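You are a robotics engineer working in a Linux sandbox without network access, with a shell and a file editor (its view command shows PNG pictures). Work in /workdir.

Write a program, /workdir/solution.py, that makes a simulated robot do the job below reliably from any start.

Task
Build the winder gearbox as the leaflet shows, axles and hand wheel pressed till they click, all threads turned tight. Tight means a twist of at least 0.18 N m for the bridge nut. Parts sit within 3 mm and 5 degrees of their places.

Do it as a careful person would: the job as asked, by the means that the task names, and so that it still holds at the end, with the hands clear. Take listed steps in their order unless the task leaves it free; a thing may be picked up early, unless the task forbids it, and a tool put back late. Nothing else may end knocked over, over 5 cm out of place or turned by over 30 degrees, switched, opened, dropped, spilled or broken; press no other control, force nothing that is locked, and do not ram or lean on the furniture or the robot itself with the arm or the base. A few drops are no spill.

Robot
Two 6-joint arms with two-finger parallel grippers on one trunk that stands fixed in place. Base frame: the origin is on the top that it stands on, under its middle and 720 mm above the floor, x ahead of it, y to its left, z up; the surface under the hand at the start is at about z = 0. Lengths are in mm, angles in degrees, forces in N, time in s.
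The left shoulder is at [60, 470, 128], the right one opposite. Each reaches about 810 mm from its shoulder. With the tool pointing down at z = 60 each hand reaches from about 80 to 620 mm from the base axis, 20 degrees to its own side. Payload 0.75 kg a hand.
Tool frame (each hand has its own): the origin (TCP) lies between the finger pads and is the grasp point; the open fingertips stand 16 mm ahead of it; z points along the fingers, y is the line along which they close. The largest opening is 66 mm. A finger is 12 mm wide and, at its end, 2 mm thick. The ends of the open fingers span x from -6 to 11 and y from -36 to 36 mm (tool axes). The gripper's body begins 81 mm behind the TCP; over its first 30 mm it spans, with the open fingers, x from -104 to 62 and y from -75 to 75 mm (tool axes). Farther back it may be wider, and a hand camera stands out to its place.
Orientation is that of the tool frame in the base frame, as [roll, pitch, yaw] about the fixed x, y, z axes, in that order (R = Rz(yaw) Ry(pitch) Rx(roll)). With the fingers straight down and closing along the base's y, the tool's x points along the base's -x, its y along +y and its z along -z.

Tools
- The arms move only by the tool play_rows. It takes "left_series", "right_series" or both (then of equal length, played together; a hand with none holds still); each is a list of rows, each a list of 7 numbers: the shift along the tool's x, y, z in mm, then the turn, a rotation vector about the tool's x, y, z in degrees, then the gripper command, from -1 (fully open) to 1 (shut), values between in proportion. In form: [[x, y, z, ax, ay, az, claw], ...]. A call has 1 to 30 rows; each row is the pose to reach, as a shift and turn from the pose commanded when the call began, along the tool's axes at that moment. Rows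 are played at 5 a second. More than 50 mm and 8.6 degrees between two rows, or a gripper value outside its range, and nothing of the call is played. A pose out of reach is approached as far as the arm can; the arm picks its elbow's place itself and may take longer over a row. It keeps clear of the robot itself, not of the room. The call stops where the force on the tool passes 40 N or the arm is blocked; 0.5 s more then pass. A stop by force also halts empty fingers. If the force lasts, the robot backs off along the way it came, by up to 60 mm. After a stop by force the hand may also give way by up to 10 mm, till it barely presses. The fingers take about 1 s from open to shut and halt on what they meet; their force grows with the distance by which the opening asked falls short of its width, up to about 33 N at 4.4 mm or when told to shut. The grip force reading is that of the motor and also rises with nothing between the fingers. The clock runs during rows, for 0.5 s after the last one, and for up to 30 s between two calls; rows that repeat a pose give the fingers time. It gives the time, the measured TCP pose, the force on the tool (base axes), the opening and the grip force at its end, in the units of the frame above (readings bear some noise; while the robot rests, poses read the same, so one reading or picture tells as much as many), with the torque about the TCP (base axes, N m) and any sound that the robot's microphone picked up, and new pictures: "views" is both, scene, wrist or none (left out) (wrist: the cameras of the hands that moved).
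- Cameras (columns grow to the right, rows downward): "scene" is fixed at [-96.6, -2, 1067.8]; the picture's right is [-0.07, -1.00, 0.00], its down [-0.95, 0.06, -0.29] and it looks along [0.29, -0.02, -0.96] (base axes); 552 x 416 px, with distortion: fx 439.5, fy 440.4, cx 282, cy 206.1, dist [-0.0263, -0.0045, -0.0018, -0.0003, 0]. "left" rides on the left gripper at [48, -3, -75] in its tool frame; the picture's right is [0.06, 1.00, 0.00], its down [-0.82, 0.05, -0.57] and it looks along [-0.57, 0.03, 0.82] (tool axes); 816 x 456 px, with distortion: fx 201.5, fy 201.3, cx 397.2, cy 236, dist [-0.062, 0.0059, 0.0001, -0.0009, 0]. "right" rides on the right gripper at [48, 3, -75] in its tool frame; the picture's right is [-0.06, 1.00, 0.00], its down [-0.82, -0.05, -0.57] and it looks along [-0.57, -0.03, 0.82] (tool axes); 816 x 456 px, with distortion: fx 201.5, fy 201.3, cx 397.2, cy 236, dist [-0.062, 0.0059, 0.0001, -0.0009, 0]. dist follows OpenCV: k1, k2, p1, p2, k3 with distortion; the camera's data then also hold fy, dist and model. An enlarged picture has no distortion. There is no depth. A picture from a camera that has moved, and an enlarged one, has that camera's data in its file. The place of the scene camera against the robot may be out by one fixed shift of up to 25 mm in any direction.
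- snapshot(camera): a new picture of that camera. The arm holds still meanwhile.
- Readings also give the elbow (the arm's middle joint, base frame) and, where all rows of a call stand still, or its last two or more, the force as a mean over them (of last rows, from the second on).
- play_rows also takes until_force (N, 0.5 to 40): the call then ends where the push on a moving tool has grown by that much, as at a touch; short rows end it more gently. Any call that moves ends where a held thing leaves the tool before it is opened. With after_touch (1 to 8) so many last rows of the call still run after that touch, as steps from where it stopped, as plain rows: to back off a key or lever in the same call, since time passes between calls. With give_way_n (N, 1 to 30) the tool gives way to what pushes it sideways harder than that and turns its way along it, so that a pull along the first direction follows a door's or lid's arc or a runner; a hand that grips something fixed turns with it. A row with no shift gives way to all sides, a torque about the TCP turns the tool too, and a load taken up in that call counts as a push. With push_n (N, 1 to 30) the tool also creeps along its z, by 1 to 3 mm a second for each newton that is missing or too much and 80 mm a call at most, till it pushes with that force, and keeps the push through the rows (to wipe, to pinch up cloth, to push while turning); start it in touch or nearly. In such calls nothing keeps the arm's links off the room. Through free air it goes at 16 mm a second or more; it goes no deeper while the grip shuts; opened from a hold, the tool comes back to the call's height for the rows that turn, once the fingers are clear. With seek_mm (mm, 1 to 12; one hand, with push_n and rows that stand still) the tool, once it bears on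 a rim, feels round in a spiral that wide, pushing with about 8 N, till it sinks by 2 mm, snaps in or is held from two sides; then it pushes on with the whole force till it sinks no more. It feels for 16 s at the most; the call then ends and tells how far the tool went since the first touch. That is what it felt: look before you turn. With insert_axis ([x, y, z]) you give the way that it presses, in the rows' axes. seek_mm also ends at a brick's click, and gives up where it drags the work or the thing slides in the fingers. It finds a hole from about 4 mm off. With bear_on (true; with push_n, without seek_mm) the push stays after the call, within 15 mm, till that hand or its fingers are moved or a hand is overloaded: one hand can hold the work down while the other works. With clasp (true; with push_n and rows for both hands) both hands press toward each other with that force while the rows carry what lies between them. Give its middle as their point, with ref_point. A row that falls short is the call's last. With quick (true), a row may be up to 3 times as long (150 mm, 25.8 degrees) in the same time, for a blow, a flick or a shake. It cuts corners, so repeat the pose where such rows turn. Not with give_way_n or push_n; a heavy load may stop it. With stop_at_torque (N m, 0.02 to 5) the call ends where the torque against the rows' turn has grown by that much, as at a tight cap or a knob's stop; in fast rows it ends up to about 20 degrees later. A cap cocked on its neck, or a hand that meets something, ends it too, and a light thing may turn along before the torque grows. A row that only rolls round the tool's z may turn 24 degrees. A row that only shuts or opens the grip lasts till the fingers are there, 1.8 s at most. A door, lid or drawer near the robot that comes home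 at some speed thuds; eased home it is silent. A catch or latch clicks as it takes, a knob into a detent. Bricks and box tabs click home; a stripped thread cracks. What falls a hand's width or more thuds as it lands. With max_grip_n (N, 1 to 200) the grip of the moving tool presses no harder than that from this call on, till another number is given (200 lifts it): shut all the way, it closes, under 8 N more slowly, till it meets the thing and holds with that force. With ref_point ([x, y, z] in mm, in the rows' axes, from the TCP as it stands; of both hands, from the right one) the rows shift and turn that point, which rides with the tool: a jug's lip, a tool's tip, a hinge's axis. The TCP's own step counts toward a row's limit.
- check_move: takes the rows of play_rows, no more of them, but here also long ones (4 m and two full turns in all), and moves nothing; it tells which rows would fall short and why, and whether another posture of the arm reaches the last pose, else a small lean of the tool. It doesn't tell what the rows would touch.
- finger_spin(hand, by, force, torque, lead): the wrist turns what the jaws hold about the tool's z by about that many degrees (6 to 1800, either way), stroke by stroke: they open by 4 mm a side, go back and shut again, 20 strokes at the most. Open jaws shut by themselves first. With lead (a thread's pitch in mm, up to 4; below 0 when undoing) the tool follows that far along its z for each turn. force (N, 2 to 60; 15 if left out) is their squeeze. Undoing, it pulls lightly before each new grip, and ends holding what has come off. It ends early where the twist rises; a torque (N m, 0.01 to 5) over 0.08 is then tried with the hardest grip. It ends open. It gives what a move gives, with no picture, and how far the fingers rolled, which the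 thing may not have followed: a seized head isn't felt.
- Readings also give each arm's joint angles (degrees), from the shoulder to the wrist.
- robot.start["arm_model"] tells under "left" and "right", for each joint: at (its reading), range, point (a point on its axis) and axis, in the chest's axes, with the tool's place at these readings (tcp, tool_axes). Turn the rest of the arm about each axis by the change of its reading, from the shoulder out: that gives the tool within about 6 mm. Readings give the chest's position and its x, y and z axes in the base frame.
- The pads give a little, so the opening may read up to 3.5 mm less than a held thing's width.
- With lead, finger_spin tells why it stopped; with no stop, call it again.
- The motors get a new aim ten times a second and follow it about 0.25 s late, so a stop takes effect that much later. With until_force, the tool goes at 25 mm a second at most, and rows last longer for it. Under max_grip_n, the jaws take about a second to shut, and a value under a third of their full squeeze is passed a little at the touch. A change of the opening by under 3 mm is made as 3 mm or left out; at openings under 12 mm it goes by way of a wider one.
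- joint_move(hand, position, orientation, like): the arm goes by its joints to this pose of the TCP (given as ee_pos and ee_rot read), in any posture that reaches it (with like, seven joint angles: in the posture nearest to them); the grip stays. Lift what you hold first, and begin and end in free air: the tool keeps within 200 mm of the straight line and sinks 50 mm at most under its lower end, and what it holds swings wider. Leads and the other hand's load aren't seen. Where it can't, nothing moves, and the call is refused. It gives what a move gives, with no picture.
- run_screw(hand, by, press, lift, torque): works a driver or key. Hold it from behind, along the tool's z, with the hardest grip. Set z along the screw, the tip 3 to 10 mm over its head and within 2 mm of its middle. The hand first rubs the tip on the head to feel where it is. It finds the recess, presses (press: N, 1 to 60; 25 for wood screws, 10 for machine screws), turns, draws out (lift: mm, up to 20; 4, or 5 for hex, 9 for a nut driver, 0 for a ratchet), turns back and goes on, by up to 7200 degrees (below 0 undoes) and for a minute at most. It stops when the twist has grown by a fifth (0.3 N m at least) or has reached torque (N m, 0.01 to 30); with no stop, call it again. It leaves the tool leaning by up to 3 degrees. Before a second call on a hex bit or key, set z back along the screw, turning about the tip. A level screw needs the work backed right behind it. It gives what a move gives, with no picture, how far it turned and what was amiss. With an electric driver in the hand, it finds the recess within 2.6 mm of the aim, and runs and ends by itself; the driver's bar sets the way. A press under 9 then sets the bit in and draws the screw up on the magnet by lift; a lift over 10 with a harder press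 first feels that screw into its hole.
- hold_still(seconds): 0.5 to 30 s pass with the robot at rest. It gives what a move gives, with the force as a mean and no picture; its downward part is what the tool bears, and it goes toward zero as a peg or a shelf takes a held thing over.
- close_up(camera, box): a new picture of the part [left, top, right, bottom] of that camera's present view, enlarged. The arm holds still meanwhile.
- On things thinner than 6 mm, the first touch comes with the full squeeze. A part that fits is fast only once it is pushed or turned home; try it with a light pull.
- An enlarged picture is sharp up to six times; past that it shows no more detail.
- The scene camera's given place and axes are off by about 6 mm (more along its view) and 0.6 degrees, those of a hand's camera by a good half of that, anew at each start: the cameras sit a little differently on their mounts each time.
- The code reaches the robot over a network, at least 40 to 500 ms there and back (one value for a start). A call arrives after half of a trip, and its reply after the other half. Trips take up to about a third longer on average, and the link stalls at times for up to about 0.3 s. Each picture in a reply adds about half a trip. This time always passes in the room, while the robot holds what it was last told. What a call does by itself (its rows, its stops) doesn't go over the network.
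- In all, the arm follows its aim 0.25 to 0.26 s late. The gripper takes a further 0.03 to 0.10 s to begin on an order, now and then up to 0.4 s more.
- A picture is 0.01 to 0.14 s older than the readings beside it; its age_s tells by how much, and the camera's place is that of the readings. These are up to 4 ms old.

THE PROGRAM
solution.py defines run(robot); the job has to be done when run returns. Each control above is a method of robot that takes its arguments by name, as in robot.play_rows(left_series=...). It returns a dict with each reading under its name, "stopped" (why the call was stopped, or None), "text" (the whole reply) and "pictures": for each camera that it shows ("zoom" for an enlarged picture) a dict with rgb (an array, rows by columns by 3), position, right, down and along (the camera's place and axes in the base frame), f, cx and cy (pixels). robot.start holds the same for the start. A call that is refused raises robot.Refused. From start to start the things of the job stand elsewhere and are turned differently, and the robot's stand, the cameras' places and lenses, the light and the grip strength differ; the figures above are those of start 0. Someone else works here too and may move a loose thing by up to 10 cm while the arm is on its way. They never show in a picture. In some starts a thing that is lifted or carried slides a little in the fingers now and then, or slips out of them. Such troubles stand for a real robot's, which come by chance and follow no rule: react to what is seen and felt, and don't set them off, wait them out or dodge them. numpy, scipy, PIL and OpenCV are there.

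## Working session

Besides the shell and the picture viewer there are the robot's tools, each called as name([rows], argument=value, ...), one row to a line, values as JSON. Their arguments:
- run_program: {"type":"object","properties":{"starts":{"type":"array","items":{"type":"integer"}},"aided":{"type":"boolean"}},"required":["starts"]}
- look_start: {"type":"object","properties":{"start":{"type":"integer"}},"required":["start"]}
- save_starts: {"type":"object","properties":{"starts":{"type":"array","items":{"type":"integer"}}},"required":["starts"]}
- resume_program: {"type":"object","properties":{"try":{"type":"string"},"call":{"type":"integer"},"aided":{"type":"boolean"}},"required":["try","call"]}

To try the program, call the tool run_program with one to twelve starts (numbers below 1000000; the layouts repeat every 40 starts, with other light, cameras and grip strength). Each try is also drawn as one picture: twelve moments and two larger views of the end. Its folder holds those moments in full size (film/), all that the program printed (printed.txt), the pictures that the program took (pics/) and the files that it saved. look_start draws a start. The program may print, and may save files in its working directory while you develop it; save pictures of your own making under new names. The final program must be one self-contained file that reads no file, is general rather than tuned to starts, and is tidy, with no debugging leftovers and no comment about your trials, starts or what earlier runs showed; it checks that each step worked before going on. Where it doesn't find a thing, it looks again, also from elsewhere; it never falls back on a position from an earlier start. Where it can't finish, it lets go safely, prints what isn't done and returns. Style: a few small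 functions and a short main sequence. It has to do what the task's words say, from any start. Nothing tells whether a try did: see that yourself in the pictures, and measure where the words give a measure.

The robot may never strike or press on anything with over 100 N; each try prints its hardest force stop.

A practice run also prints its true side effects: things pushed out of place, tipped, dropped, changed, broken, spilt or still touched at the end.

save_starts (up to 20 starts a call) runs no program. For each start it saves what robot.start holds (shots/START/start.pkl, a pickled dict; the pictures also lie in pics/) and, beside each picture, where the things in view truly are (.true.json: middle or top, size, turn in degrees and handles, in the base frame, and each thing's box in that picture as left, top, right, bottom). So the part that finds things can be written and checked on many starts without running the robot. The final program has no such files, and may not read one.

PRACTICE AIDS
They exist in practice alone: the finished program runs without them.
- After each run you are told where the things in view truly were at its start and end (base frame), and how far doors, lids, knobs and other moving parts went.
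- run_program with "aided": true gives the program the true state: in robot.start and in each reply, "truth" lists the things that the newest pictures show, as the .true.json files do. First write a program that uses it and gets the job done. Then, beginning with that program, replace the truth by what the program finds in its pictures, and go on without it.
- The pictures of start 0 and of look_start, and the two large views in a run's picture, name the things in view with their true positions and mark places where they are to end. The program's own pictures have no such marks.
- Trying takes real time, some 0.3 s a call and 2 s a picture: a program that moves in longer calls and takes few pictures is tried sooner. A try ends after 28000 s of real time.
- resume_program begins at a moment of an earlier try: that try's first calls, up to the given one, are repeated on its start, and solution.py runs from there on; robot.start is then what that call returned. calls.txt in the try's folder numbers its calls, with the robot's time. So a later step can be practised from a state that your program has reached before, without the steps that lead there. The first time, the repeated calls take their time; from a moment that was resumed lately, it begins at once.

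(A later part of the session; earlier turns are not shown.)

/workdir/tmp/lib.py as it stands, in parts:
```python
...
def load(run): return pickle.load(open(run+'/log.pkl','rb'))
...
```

View /workdir/tmp/a.png

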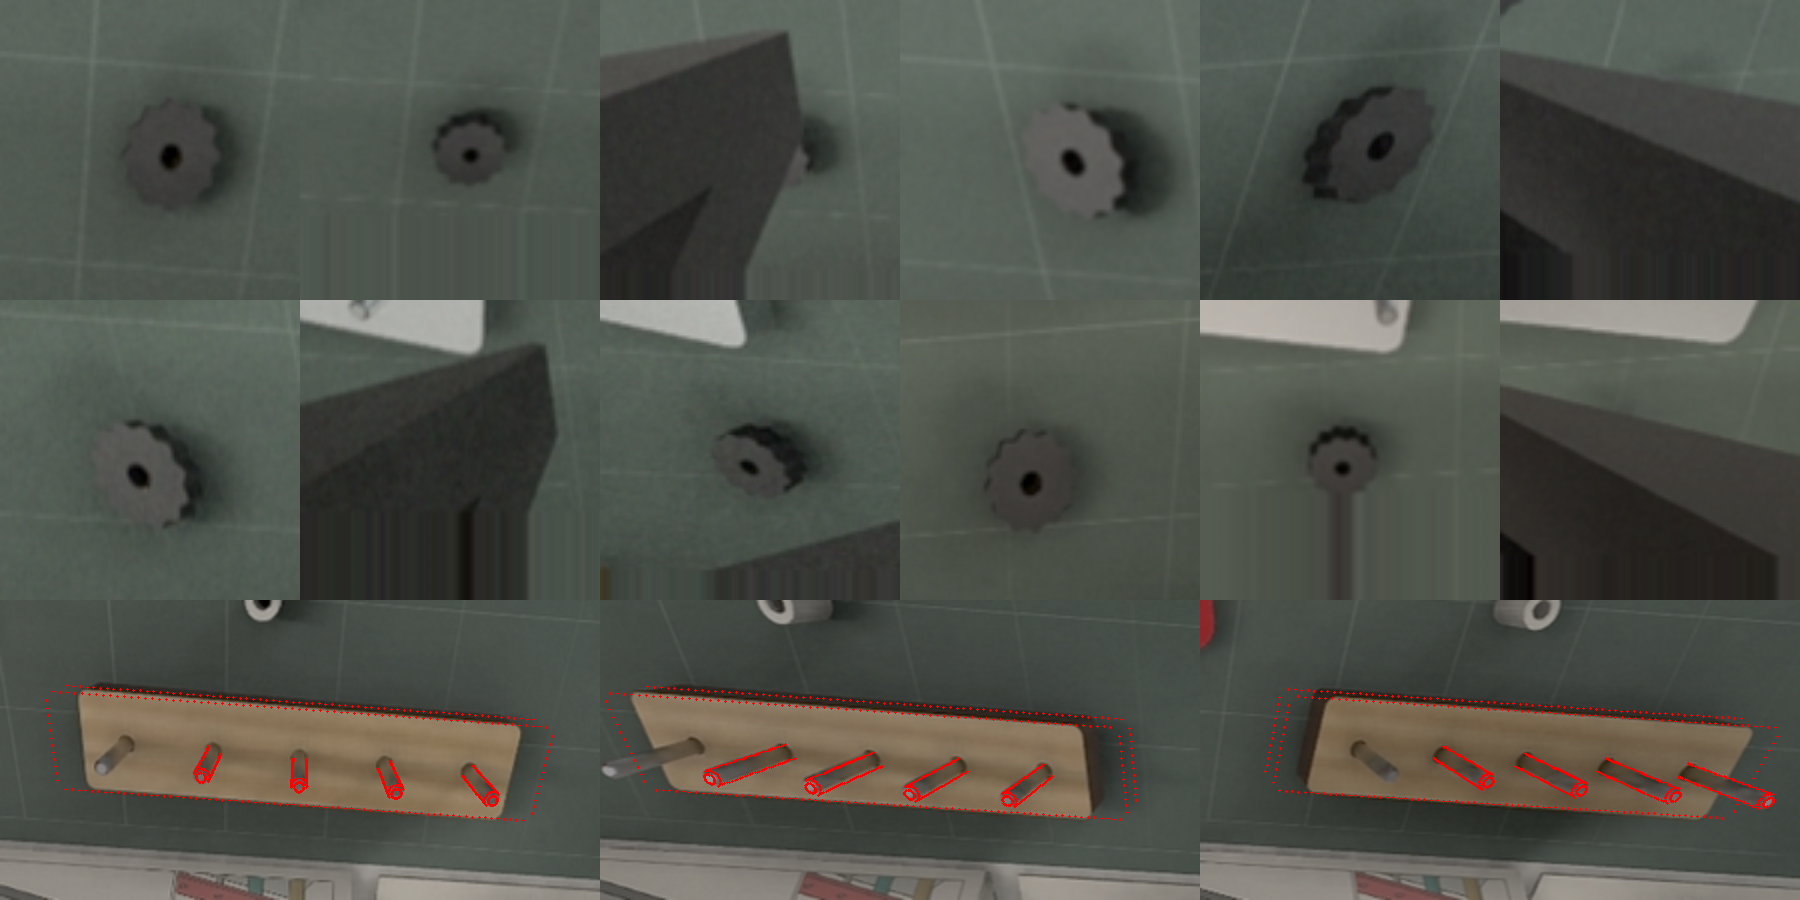

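```bash
cd /workdir; python3 - <<'EOF'
import pickle,glob,collections,re
C=collections.Counter(); S=collections.Counter()
for f in glob.glob('runs/*/log.pkl'):
    try: L=pickle.load(open(f,'rb'))
    except Exception as e: continue
    if not isinstance(L,list): continue
    for n,k,r in L:
        for l in r.get('text','').split('\n'):
            if not l.startswith(('left_','right_','chest','time','left joints','right joints')): C[n,re.sub(r'-?[\d.]+','#',l)[:130]]+=1
        if r.get('stopped'): S[re.sub(r'-?[\d.]+','#',r['stopped'])[:200]]+=1
for k,v in C.most_common(): print(v,k)
for k,v in S.most_common(): print(v,k)
EOF
```

```text
739 ('close_up', '# times; it has an f, cx and cy of its own')
22 ('play_rows', 'heard: snap')
19 ('snapshot', 'taken')
15 ('play_rows', 'heard: pop')
13 ('start', '# times; it has an f, cx and cy of its own')
5 ('play_rows', 'stops so far: #, the hardest at # N')
4 ('finger_spin', 'fingers rolled: #')
4 ('finger_spin', 'strokes: #')
3 ('play_rows', "right hand out of reach, approached as far as the arm can: row # (row #: the arm would meet the robot's body; short by # mm and # ")
2 ('play_rows', 'stopped in row # (left hand): the force on the tool passed its limit at # N (the readings are from after the stop); the commanded ')
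2 ('play_rows', 'stopped in row # (left hand): the torque grew by the amount asked; the commanded pose is now the measured one')
1 ('finger_spin', 'stopped: the twist at the wrist rose to the torque asked for')
1 ('finger_spin', 'heard: pop')
1 ('finger_spin', 'stopped: the grip shut on nothing')
1 ('finger_spin', 'stopped: the jaws are shut, and hold nothing')
1 ('play_rows', 'stopped in row # (left hand): the held thing left the tool; the commanded pose is now the measured one')
1 ('play_rows', 'right hand out of reach, approached as far as the arm can: row # (row #: joint # at its end (# is at the shoulder); short by # mm ')
1 ('play_rows', 'the left tool went since the first touch: [#, #, #]')
2 stopped in row # (left hand): the force on the tool passed its limit at # N (the readings are from after the stop); the commanded pose is now the measured one
2 stopped in row # (left hand): the torque grew by the amount asked; the commanded pose is now the measured one
1 the twist at the wrist rose to the torque asked for
1 the grip shut on nothing
1 the jaws are shut, and hold nothing
1 stopped in row # (left hand): the held thing left the tool; the commanded pose is now the measured one
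```

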